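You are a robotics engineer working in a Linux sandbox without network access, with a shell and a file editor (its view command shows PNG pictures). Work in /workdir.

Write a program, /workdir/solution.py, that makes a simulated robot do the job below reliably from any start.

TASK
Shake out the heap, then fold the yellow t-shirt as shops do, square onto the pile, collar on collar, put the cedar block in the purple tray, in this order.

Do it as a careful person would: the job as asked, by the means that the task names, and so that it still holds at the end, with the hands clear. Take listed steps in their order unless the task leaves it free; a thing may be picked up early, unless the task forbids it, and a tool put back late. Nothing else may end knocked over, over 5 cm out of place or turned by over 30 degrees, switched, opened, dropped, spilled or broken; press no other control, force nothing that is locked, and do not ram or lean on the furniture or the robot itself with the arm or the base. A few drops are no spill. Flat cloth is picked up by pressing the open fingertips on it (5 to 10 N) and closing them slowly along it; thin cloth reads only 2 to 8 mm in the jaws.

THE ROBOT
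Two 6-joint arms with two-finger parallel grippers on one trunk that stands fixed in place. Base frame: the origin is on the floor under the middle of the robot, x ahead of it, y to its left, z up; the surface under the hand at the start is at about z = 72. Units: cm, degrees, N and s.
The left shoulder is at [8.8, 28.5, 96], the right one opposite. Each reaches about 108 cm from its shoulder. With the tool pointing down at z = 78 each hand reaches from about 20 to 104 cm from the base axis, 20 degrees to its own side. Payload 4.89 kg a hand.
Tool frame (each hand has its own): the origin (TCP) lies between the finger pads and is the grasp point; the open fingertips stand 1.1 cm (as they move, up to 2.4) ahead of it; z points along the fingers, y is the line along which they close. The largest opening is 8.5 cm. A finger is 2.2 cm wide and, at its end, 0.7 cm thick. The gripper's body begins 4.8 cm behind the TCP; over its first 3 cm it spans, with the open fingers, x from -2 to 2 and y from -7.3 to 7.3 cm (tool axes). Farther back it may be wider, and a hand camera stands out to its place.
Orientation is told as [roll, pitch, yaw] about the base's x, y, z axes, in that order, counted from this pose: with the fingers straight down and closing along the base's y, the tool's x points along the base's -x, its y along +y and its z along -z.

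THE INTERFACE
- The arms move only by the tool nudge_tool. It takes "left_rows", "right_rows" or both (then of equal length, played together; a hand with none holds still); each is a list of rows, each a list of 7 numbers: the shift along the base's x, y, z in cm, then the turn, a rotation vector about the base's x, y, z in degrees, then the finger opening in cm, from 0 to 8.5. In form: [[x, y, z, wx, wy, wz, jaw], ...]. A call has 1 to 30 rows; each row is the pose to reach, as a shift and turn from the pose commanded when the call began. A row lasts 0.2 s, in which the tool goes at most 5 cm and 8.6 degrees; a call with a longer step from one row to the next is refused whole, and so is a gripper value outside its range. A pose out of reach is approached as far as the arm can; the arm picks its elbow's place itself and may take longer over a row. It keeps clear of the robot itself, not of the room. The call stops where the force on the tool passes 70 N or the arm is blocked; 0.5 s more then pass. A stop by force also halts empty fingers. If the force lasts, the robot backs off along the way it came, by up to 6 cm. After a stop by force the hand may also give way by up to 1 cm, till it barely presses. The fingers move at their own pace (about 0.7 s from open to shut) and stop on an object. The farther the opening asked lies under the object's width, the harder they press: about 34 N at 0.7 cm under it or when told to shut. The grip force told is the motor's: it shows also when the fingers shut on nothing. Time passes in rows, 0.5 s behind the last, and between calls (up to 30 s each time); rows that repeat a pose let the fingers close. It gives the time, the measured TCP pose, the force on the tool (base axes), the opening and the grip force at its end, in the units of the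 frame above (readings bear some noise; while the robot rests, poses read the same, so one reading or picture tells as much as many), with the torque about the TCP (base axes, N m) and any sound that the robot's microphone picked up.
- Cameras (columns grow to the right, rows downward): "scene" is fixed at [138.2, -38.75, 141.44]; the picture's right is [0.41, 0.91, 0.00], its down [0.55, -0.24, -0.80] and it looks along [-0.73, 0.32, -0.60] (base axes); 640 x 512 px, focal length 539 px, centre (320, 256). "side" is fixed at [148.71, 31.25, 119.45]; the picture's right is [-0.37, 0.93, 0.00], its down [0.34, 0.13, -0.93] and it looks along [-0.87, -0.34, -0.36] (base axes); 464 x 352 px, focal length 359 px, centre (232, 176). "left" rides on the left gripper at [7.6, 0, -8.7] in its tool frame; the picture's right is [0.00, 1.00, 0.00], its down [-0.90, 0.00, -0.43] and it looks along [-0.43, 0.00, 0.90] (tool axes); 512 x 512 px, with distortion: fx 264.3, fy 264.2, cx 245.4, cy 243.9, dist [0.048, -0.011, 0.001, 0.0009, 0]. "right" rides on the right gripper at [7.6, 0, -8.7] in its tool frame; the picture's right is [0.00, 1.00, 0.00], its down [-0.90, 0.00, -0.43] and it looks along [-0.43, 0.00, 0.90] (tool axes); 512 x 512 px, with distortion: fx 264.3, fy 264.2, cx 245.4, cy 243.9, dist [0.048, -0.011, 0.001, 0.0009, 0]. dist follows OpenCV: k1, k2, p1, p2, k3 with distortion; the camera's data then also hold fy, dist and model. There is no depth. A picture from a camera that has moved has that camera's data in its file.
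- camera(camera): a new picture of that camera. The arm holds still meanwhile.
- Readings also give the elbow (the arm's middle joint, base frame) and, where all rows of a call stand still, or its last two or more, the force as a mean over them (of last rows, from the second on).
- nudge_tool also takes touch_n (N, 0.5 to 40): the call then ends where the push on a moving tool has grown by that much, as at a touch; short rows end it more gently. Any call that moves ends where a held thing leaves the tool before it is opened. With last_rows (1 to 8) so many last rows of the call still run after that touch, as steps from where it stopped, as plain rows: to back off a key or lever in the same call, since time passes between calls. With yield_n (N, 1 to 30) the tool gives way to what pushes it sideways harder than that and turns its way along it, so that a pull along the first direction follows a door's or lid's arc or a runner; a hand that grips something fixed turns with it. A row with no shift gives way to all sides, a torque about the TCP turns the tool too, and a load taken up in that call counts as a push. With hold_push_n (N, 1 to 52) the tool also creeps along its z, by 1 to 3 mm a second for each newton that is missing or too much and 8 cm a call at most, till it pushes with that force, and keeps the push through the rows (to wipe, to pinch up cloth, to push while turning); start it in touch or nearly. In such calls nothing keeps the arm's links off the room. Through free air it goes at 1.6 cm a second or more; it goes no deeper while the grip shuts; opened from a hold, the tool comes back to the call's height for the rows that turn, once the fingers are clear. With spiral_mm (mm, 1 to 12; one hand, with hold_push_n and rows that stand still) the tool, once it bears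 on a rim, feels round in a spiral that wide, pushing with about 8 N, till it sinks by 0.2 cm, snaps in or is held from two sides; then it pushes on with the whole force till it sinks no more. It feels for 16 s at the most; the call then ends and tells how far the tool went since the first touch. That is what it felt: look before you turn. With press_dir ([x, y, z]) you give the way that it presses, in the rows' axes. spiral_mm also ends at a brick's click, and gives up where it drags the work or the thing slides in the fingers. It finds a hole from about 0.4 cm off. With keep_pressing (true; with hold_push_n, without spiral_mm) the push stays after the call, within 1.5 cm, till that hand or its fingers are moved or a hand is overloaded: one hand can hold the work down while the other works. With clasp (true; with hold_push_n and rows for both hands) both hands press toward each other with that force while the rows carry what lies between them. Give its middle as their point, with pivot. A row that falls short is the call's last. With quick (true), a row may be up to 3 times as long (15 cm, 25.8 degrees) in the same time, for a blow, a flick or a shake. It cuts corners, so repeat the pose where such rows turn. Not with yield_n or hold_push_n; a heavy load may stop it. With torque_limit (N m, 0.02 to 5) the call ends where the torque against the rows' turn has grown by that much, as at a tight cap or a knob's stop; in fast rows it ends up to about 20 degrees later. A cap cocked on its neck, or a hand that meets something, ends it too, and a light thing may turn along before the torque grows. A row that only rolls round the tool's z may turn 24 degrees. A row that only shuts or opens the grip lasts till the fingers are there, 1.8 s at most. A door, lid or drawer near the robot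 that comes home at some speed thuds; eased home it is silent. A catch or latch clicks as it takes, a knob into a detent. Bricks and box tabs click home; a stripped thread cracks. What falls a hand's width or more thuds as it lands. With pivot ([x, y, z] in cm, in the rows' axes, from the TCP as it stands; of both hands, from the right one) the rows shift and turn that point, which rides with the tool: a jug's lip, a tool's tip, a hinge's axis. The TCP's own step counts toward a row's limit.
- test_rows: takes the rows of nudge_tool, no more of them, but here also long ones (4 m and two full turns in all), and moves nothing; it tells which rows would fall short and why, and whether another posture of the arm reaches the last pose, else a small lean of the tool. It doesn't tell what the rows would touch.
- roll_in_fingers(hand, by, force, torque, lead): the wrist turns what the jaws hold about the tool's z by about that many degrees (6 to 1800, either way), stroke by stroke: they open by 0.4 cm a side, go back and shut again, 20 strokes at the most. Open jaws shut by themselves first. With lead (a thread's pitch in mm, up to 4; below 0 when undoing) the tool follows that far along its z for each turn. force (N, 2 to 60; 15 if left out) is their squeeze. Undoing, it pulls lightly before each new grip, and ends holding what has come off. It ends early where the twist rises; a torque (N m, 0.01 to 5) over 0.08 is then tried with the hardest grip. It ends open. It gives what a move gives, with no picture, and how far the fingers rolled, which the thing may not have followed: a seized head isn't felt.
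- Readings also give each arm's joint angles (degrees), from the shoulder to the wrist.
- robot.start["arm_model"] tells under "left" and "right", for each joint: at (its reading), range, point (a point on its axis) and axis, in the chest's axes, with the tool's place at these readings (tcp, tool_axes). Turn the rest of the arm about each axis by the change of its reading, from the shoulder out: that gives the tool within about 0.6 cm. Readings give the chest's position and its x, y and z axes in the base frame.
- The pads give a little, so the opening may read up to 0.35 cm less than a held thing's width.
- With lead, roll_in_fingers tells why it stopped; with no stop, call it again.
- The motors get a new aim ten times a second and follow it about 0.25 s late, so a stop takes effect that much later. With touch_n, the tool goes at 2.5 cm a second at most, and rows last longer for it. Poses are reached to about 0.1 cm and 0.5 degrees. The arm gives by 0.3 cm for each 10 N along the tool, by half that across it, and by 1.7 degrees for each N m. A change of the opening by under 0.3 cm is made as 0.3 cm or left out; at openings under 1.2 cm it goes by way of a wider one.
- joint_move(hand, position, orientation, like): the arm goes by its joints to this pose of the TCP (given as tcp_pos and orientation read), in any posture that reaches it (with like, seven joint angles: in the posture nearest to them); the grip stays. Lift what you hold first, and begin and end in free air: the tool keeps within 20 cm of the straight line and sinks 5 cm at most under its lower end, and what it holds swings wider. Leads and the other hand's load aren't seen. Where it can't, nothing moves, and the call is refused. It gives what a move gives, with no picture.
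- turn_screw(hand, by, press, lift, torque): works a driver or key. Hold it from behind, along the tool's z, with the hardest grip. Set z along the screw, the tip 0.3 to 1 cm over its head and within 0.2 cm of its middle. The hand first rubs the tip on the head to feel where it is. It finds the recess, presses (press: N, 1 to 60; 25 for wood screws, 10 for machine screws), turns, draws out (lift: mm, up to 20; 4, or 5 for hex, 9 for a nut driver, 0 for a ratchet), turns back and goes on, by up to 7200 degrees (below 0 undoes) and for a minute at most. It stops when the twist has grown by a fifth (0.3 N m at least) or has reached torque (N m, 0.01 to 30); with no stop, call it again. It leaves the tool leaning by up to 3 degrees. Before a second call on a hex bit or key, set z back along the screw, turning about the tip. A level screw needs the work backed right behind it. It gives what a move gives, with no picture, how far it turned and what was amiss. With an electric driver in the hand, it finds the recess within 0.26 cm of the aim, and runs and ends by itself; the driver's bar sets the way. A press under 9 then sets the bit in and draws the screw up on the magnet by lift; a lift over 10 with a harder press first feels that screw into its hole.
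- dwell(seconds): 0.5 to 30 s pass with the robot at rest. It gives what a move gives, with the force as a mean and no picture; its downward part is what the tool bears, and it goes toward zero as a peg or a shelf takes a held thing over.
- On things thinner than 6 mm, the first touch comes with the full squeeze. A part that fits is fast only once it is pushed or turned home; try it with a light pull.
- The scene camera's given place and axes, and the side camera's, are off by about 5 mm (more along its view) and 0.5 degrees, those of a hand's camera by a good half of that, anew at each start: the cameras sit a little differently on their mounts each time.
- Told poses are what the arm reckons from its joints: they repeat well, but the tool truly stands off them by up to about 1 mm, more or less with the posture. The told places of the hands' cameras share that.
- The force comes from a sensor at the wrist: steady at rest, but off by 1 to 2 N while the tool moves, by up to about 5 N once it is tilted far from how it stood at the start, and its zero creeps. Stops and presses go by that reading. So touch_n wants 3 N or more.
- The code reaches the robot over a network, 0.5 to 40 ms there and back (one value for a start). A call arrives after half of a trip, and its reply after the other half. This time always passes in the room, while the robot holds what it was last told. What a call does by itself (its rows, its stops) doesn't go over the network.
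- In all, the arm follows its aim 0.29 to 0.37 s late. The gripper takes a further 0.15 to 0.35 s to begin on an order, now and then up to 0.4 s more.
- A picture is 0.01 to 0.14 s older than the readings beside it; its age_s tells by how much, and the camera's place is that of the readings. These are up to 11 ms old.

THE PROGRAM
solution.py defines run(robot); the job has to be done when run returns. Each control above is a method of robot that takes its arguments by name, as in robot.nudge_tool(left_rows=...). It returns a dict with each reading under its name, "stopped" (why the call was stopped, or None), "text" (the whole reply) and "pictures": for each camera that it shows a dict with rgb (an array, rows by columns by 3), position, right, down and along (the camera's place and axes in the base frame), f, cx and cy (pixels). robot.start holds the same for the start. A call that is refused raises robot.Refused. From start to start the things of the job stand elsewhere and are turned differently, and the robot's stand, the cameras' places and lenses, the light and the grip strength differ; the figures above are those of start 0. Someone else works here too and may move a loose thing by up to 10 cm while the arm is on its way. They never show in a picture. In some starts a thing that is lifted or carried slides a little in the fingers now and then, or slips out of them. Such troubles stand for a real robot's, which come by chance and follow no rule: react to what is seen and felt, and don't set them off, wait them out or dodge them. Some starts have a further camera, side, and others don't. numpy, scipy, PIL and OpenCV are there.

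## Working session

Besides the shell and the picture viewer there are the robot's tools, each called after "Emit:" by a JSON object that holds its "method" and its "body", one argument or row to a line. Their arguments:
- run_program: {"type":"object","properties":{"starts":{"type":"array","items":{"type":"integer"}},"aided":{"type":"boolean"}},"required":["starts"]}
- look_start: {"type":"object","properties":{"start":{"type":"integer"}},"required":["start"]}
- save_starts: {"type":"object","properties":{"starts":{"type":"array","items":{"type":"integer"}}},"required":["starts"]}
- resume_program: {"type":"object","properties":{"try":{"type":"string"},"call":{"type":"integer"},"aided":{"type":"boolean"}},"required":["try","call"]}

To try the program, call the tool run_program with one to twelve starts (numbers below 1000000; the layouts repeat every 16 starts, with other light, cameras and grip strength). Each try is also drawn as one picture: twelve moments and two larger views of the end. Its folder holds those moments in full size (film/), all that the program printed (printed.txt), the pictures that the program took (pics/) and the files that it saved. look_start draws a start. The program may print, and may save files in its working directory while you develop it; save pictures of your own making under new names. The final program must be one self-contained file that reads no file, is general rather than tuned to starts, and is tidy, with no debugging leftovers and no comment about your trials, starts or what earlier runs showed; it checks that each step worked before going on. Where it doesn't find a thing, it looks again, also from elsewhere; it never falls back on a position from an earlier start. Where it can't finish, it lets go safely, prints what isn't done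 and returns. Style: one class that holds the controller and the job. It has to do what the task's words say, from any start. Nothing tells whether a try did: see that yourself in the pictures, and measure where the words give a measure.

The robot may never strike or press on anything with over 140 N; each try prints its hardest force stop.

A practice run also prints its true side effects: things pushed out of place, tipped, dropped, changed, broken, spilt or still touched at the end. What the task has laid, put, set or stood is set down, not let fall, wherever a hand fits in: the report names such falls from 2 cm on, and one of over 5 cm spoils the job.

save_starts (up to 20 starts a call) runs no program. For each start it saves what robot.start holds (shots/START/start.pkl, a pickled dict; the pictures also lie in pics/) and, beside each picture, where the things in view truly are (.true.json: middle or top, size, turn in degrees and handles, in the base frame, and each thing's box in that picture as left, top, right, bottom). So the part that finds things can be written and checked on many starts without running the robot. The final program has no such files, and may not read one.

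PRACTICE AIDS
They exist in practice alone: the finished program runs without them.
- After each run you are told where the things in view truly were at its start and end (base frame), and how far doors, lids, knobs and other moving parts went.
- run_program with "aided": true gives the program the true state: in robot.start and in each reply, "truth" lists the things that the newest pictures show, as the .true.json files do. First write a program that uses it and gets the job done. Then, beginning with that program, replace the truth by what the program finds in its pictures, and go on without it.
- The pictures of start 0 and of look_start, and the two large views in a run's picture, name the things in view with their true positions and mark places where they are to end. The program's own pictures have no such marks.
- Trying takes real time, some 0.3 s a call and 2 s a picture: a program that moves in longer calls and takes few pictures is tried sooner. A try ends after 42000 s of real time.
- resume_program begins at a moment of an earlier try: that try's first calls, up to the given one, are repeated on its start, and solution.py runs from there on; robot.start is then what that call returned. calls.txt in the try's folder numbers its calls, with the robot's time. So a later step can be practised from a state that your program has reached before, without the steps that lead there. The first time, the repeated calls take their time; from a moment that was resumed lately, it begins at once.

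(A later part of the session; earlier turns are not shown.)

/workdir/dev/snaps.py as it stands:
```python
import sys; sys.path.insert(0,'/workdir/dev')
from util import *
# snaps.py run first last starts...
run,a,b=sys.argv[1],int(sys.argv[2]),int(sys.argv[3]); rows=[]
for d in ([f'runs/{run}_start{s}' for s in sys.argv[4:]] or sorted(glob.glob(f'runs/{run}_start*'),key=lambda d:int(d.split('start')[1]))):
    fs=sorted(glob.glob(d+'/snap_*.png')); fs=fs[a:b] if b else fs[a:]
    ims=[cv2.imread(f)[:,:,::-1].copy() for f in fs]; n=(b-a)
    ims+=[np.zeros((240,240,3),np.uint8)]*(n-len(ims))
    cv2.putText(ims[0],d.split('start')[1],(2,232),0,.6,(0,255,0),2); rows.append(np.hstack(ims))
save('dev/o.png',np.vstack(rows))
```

View /workdir/dev/o.png

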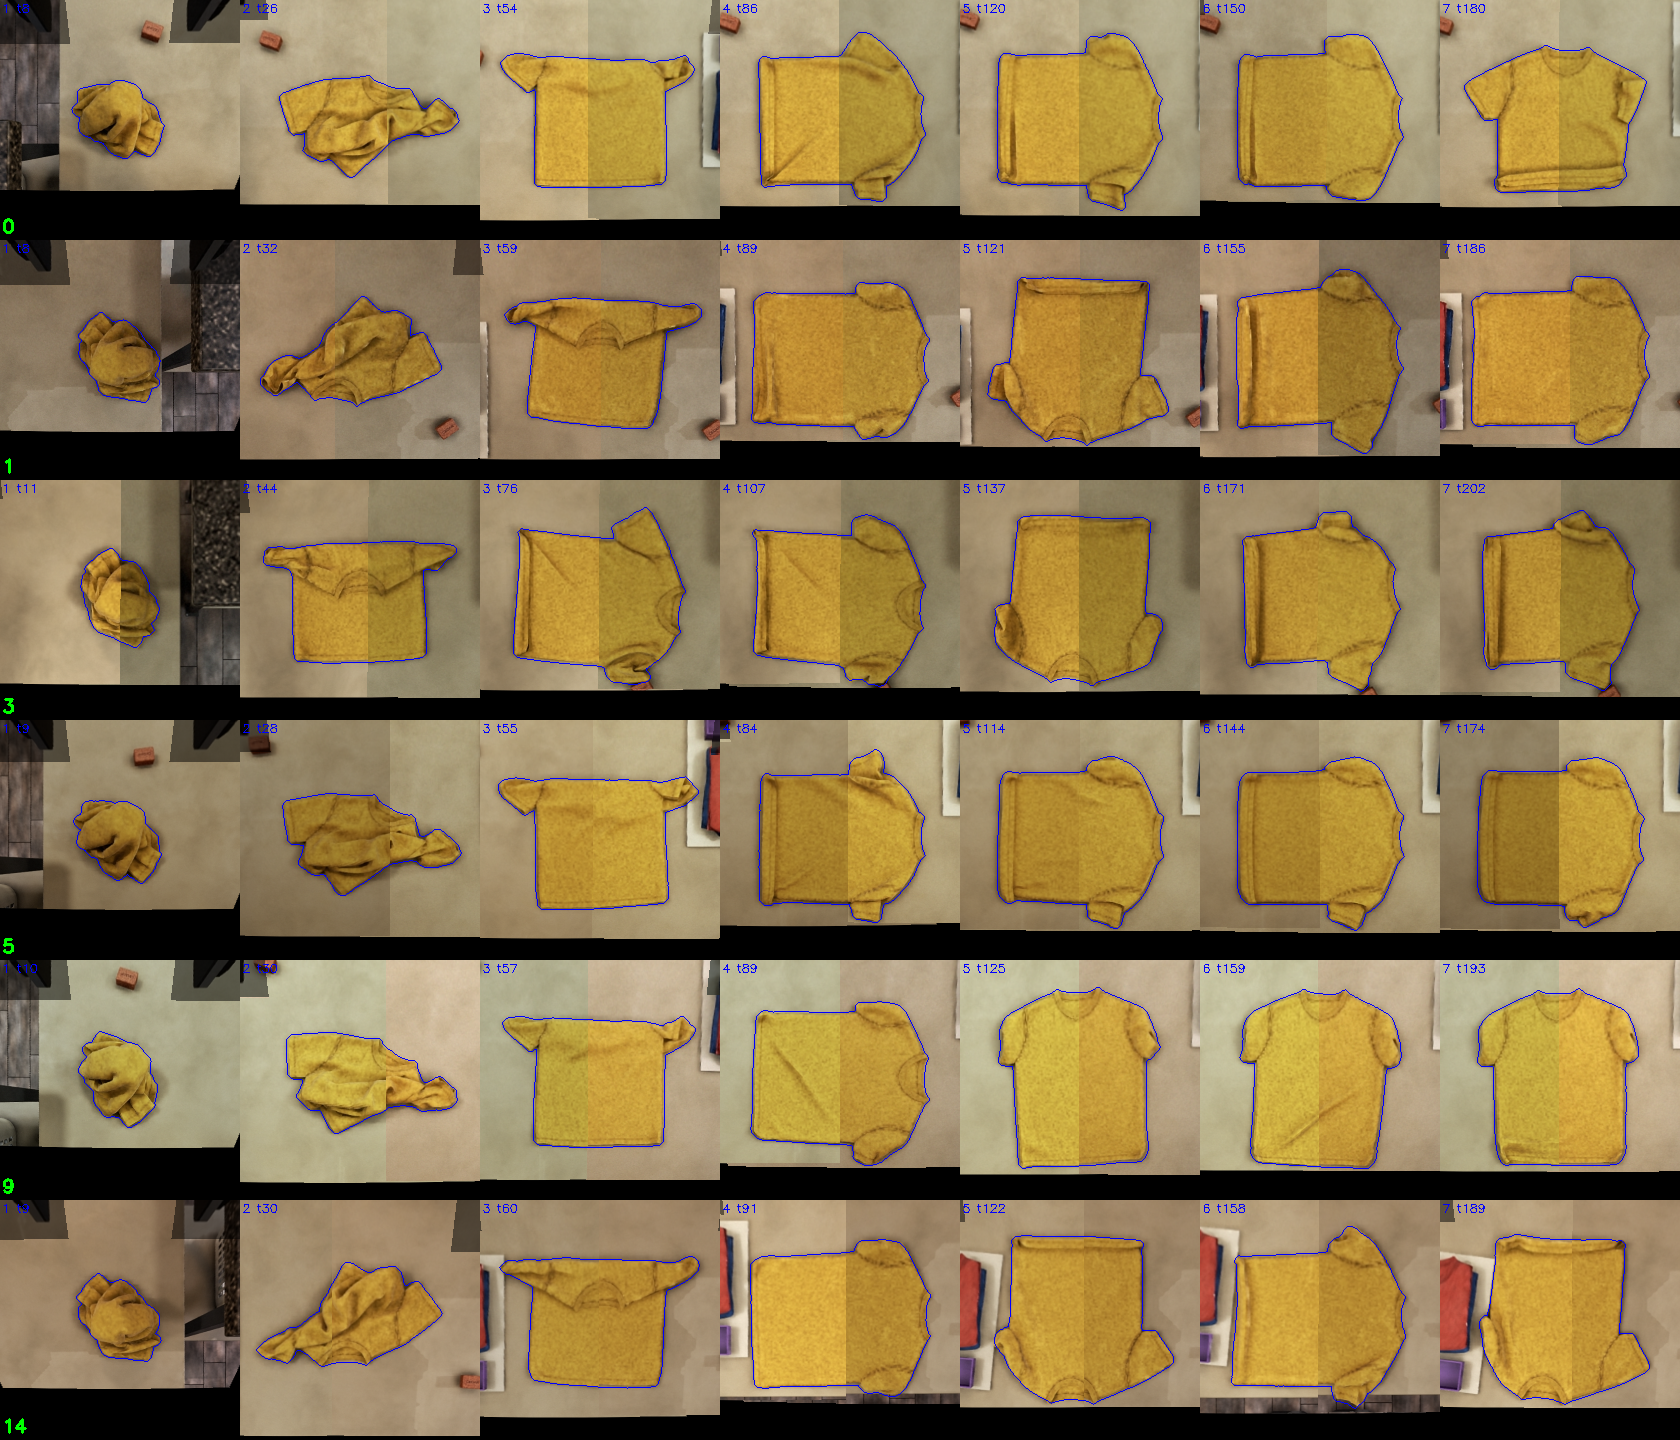

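```bash
cd /workdir; python3 dev/snaps.py 011 7 14; for s in 0 1 3 5 9 14; do echo == $s; grep -E "flat|front|snap" runs/011_start$s/log.txt | cut -c14- | tr '\n' ' ' | sed 's/snap/\n/g' | cut -c1-130; done; tail -n 8 runs/011_start14/log.txt | cut -c1-220
```

```text
== 0
 
 1 [60.2, 37.3] 290  
 2 [62.5, 7.2] 613  
 3 [66.5, -2.5] 1096  flat [49.7, -3.4, 1.1] 4.77 11.88  
 4 [58.1, 1.5] 1265  flat [57.1, 23.1, -87.5] 1.72 2.56  
 5 [57.1, 1.4] 1319  flat [57.0, 21.4, -90.0] 3.22 2.33  
 6 [58.0, 1.7] 1317  flat [57.8, 23.1, -89.8] 2.61 2.21  front [3.0, 5.599999904632568]  
 7 [58.5, -0.1] 1164  flat [40.8, -0.8, -0.2] 5.38 7.63  
 8 [58.4, 2.6] 1260  flat [58.8, 22.0, -92.3] 2.91 4.12  
 9 [58.6, 1.1] 1308  flat [57.5, 22.3, -87.2] 2.07 2.32  front [1.600000023841858, 3.299999952316284]  
 10 [59.5, -1.1] 1199  flat [41.7, -0.5, 0.4] 5.8 7.56  
 11 [59.2, 3.1] 1289  flat [57.7, 22.3, -85.6] 3.95 3.91  
 12 [57.7, 2.4] 1309  flat [57.9, 23.9, -91.0] 2.19 2.64  
 13 [58.1, 1.9] 1323  flat [58.8, 23.3, -92.6] 2.81 1.99  front [7.800000190734863, 6.300000190734863]  
 14 [59.8, -0.9] 1219  flat [41.7, -1.6, 2.0] 4.61 7.54  
 15 [57.0, 1.2] 1316  flat [57.9, 22.8, -92.7] 2.51 2.57 
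== 1
 
 1 [76.4, -32.1] 295  
 2 [66.2, 4.0] 635  
 3 [66.3, 10.9] 1042  flat [50.2, 13.2, -6.8] 5.59 12.27  
 4 [58.0, 12.9] 1376  flat [58.2, 33.8, -91.2] 1.44 0.57  front [7.5, 7.199999809265137]  
 5 [63.0, 12.0] 1320  flat [83.2, 11.1, 176.1] 3.87 2.34  
 6 [59.6, 13.5] 1355  flat [58.1, 34.9, -84.1] 5.37 3.28  
 7 [59.4, 14.5] 1431  flat [58.6, 35.3, -88.4] 2.1 0.28  front [5.599999904632568, 8.600000381469727]  
 8 [63.1, 11.1] 1267  flat [83.1, 9.3, 175.5] 2.63 2.99  
 9 [59.0, 14.6] 1431  flat [58.4, 35.7, -88.2] 3.77 0.21  
 10 [58.7, 13.3] 1423  flat [58.5, 34.4, -90.7] 2.24 0.62  front [6.900000095367432, 7.599999904632568]  
 11 [62.7, 12.5] 1296  flat [82.1, 11.6, -182.0] 4.86 3.71  
 12 [57.6, 11.0] 1396  flat [58.9, -10.3, 94.9] 5.04 2.13  
 13 [57.0, 13.2] 1319  flat [58.2, 34.8, -95.9] 5.27 3.92  
 14 [57.2, 14.7] 1264  flat [59.2, 36.2, -96.5] 2.45 3.82  
 15 [56.9, 15.5] 1264  flat [56.2, 37.4, -88.3] 1.63 3.47 
== 3
 
 1 [64.2, -18.1] 303  
 2 [68.8, 2.3] 1000  flat [53.4, 1.3, 3.5] 5.49 13.76  
 3 [58.6, 0.6] 1325  flat [60.0, 21.8, -95.3] 4.41 1.75  
 4 [59.6, 0.8] 1335  flat [61.0, 21.8, -94.5] 2.85 1.42  front [14.800000190734863, 68.5]  
 5 [64.9, -0.2] 1361  flat [85.3, -1.0, 178.5] 3.21 2.34  
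 6 [61.0, 2.1] 1224  flat [60.9, 20.5, -88.5] 4.61 5.68  
 7 [60.5, 2.7] 1237  flat [60.2, 21.2, -88.4] 4.08 5.66  
 8 [59.6, 3.1] 1221  flat [59.3, 22.1, -87.0] 4.3 4.59  
 9 [60.5, 2.8] 1216  flat [61.1, 21.4, -91.1] 3.06 5.5  
 10 [61.0, 3.1] 1191  flat [60.4, 25.9, -87.3] 1.38 5.63  
 11 [61.1, 3.3] 1210  flat [60.0, 25.8, -86.2] 1.41 5.74  
 12 [61.3, 3.4] 1197  flat [61.1, 21.8, -89.1] 2.39 5.68  
 13 [60.6, 3.8] 1192  flat [59.0, 26.6, -84.7] 1.59 6.41  
 14 [60.5, 4.0] 1187  flat [60.5, 22.1, -89.2] 2.51 6.42 
== 5
 
 1 [68.3, 38.2] 295  
 2 [65.7, 7.3] 631  
 3 [66.1, -1.7] 1102  flat [49.0, -2.0, 0.1] 5.29 11.3  
 4 [58.7, 2.2] 1259  flat [58.4, 23.6, -89.1] 2.2 2.7  
 5 [58.5, 2.1] 1306  flat [59.0, 23.7, -90.8] 2.65 2.59  
 6 [57.9, 2.1] 1331  flat [58.0, 23.3, -88.7] 3.43 2.35  
 7 [57.6, 2.3] 1332  flat [58.6, 23.5, -91.3] 2.42 2.29  front [2.200000047683716, 6.199999809265137]  
 8 [58.3, 0.3] 1151  flat [41.0, -0.1, -1.2] 5.07 8.27  
 9 [57.9, 3.2] 1291  flat [58.4, 22.4, -89.8] 4.48 4.41  
 10 [56.7, 2.0] 1316  flat [56.8, 21.7, -89.5] 3.45 2.98  
 11 [57.5, 2.3] 1324  flat [59.1, 23.6, -95.2] 3.46 3.04  
 12 [57.6, 2.2] 1325  flat [58.4, 22.0, -91.3] 4.41 2.83  
 13 [57.7, 2.5] 1327  flat [59.2, 23.8, -94.4] 3.12 2.95  
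 14 [57.5, 2.1] 1325  flat [58.3, 21.9, -91.1] 4.44 2.76  
 15 [57.5, 2.4] 1328  flat [59.3, 23.7, -95.5] 2.85 2.92 
== 9
 
 1 [71.0, 32.0] 294  
 2 [67.1, 7.0] 615  
 3 [66.5, -2.9] 1065  flat [49.9, -2.8, -1.1] 4.48 11.79  
 4 [58.6, 0.8] 1387  flat [59.6, 21.7, -92.1] 1.53 0.69  front [55.900001525878906, 64.69999694824219]  
 5 [60.7, -0.2] 1395  flat [39.8, -1.0, 2.2] 1.28 0.43  front [55.400001525878906, 62.599998474121094]  
 6 [61.4, 0.1] 1380  flat [40.4, 1.5, -4.0] 1.6 1.21  front [58.400001525878906, 51.5]  
 7 [61.2, 0.1] 1386  flat [40.3, -0.5, 1.0] 1.75 0.68  front [58.20000076293945, 52.0]  
 8 [61.5, -0.0] 1396  flat [40.6, -0.5, 1.1] 1.51 0.63  front [62.599998474121094, 61.900001525878906]  
 9 [61.3, -0.6] 1386  flat [40.3, 1.1, -4.7] 1.32 1.14  front [57.5, 56.400001525878906]  
 10 [60.9, -0.5] 1391  flat [39.9, 0.0, -1.2] 1.58 0.98  front [62.79999923706055, 55.29999923706055]  
 11 [60.7, -1.8] 1397  flat [39.6, -1.9, 0.1] 1.58 0.88  front [58.900001525878906, 58.0]  
 12 [61.3, -1.4] 1389  flat [40.3, -1.2, -0.8] 1.59 0.76  front [70.69999694824219, 53.599998474121094]  
 13 [61.4, -0.7] 1360  flat [40.5, 1.1, -5.5] 1.51 1.76  front [56.599998474121094, 58.20000076293945]  
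 14 [60.9, -0.5] 1400  flat [40.1, 0.5, -2.9] 1.6 0.63  front [59.20000076293945, 54.599998474121094]  
 15 [60.8, 0.3] 1400  flat [39.7, 0.8, -1.1] 1.75 0.58  front [56.5, 52.900001525878906] 
== 14
 
 1 [93.3, -41.1] 292  
 2 [79.3, -6.4] 621  
 3 [74.4, 0.5] 1074  flat [57.9, 1.4, -3.1] 5.1 11.92  
 4 [65.9, 1.4] 1405  flat [64.8, 21.7, -87.6] 1.46 0.91  front [5.0, 7.199999809265137]  
 5 [72.2, 1.6] 1336  flat [92.8, 2.4, 180.8] 4.03 1.98  
 6 [66.1, 1.0] 1371  flat [65.9, 22.0, -89.8] 2.99 1.27  front [5.800000190734863, 8.100000381469727]  
 7 [72.4, 3.6] 1298  flat [93.5, 3.1, 176.2] 4.38 2.4  
 8 [67.5, 0.9] 1364  flat [66.8, 21.8, -88.5] 3.89 1.87  
 9 [66.4, 0.3] 1360  flat [66.0, 20.9, -88.3] 0.99 0.87  front [7.800000190734863, 10.5]  
 10 [72.6, 1.6] 1312  flat [92.5, 1.7, 178.5] 4.89 3.17  
 11 [68.1, 1.3] 1394  flat [66.4, 22.2, -87.3] 6.21 2.26  
 12 [51.4, -2.0] 434  
 13 [79.0, -4.6] 795  
 14 [71.2, -2.8] 1194 
[ 4193 397.0] hems [(np.float32(2.65), array([ 75.3, -17.4, 116.6])), (np.float32(1.61), array([  74.2,   16.1, -104.9])), (np.float32(2.74), array([56.7,  3.7, -4.6]))]
[ 4193 397.0] plans [5.0, 5.0]
[ 4209 403.3]   down | [58.4 19.6 72. 22.4 -0.9 2.2] F [-0.9, -0.3, 2.0] w 4.0 j 31 31 | [ 62. -23.4 72.1 135.2 -2. -2.1] F [-1.8, -0.2, 5.3] w 4.04 j -131 131
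[ 4263 406.5]   pinched | [59. 17.9 72.1 22.4 -1.2 2.3] F [-0.1, 1.4, 5.4] w 0.29 j 33 32 | [ 63.4 -22.2 72.2 135.3 -1.8 -1.9] F [-1.4, 0.1, 8.4] w 0.29 j -130 130
[ 4311 409.8]   lifted | [ 61.2 20. 119. 16.4 -0.2 -0.2] F [-0.2, -0.1, -1.0] w 0.29 j 25 25 | [ 61.2 -19.4 119. 129.5 0. 0.1] F [0.4, -0.3, -0.9] w 0.29 j -120 120
[ 4349 412.9]   taut | [ 61.2 24.3 119. 16.4 -0.2 -0.1] F [-0.3, -0.5, -1.1] w 0.29 j 21 21 | [ 61.3 -23.7 119. 129.5 0. 0.1] F [-0.7, 0.7, 0.0] w 0.29 j -124 124
[ 4394 416.4]   shaken | [ 61.3 23.8 119. 16.4 -0.2 -0.2] F [0.0, -0.3, -1.0] w 0.29 j 21 21 | [ 61.3 -23.3 119. 129.5 0. 0.1] F [-0.6, 0.2, -0.2] w 0.29 j -124 124
[ 4470 421.1]     ! stops so far: 1, the hardest at 70 N / stopped in row 19 (left hand): the force on the tool passed its limit at 70 N (the readings are from after the stop); the commanded pose is now the measured one
```

View /workdir/dev/o.png

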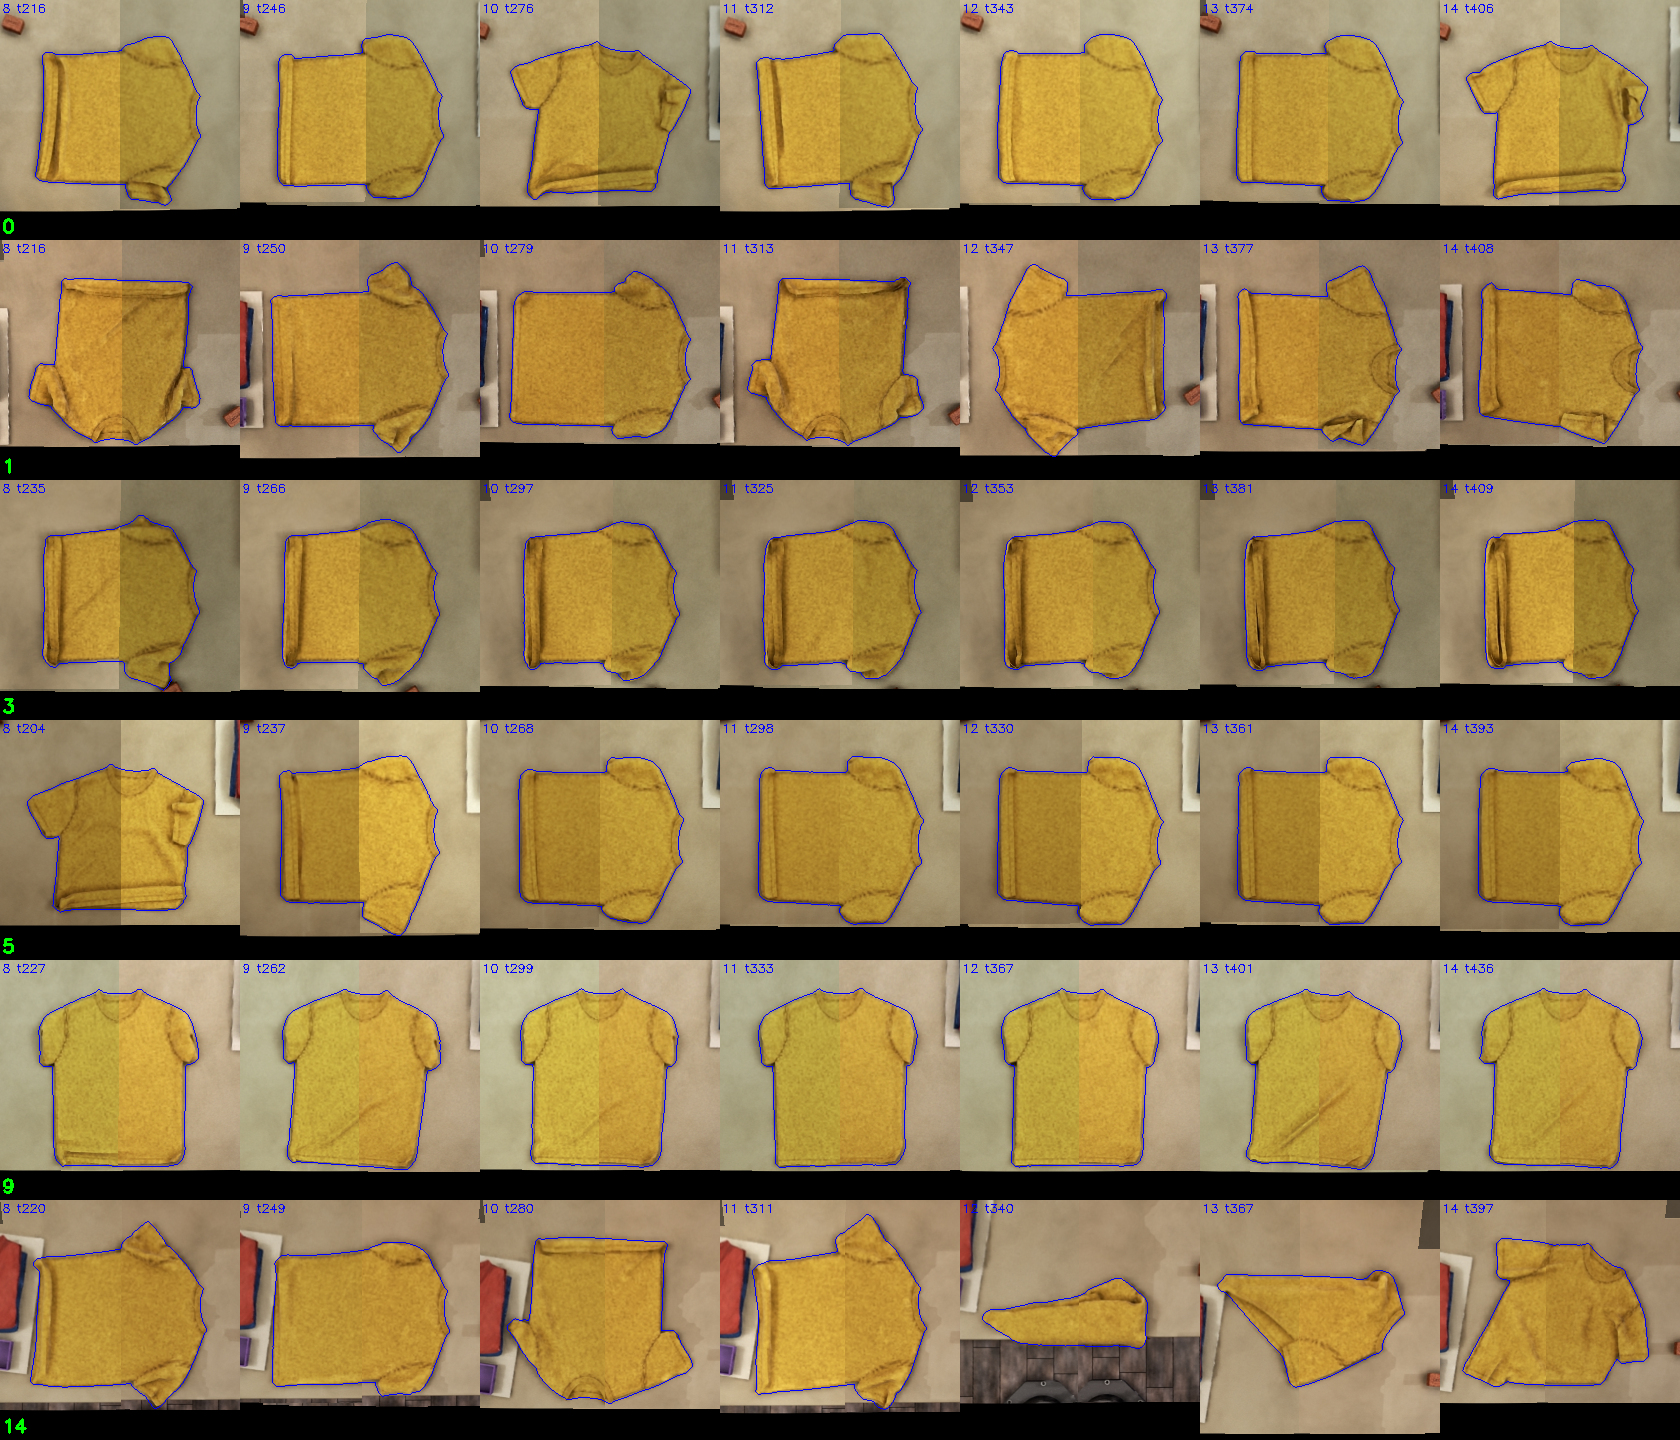

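```bash
cd /workdir && ls -la . dev && wc -l dev/*.py
```

```text
.:
total 72
drwxr-xr-x  7 agent agent  4096 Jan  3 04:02 .
drwxr-xr-x 22 root  root   4096 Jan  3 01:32 ..
drwxr-xr-x  2 agent agent  4096 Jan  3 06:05 dev
drwxr-xr-x  2 agent agent  4096 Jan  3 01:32 pics
drwxr-xr-x 34 agent agent  4096 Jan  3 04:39 runs
drwxr-xr-x 18 agent agent  4096 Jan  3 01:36 shots
-rw-r--r--  1 agent agent 39700 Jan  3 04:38 solution.py
drwxr-xr-x  3 agent agent  4096 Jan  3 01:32 start0

dev:
total 11804
drwxr-xr-x 2 agent agent    4096 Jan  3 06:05 .
drwxr-xr-x 7 agent agent    4096 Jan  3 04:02 ..
-rw-r--r-- 1 agent agent    3996 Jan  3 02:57 base.py
-rw-r--r-- 1 agent agent   12156 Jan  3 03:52 core.py
-rw-r--r-- 1 agent agent    2078 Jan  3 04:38 dev.py
-rw-r--r-- 1 agent agent     965 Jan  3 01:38 e1.py
-rw-r--r-- 1 agent agent     891 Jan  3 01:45 e2.py
-rw-r--r-- 1 agent agent    1572 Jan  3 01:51 e3.py
-rw-r--r-- 1 agent agent    1553 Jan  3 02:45 e4.py
-rw-r--r-- 1 agent agent    1160 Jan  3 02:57 e5.py
-rw-r--r-- 1 agent agent    1728 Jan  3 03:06 e6.py
-rw-r--r-- 1 agent agent    2026 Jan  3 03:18 e7.py
-rw-r--r-- 1 agent agent    1725 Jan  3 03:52 e8.py
-rw-r--r-- 1 agent agent     904 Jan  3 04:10 e9.py
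-rw-r--r-- 1 agent agent     197 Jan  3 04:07 layouts.py
-rw-r--r-- 1 agent agent 2245344 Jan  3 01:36 m0.png
-rw-r--r-- 1 agent agent 2121063 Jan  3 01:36 m1.png
-rw-r--r-- 1 agent agent 2131600 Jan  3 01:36 m2.png
-rw-r--r-- 1 agent agent 2208520 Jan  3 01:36 m3.png
-rw-r--r-- 1 agent agent   37467 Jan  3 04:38 main.py
-rw-r--r-- 1 agent agent    2767 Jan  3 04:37 mock.py
-rw-r--r-- 1 agent agent 3222375 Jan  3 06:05 o.png
-rw-r--r-- 1 agent agent     155 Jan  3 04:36 r1.py
-rw-r--r-- 1 agent agent     449 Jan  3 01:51 show.py
-rw-r--r-- 1 agent agent     624 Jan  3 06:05 snaps.py
-rw-r--r-- 1 agent agent     976 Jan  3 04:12 t1.py
-rw-r--r-- 1 agent agent    1419 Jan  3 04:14 t2.py
-rw-r--r-- 1 agent agent    1066 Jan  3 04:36 t3.py
-rw-r--r-- 1 agent agent     920 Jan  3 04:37 t4.py
-rw-r--r-- 1 agent agent    1764 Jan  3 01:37 util.py
   74 dev/base.py
  260 dev/core.py
   25 dev/dev.py
   13 dev/e1.py
   13 dev/e2.py
   25 dev/e3.py
   25 dev/e4.py
   21 dev/e5.py
   32 dev/e6.py
   36 dev/e7.py
   28 dev/e8.py
   16 dev/e9.py
    6 dev/layouts.py
  727 dev/main.py
   43 dev/mock.py
    5 dev/r1.py
    9 dev/show.py
   10 dev/snaps.py
   16 dev/t1.py
   19 dev/t2.py
   15 dev/t3.py
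   13 dev/t4.py
   33 dev/util.py
 1464 total
```

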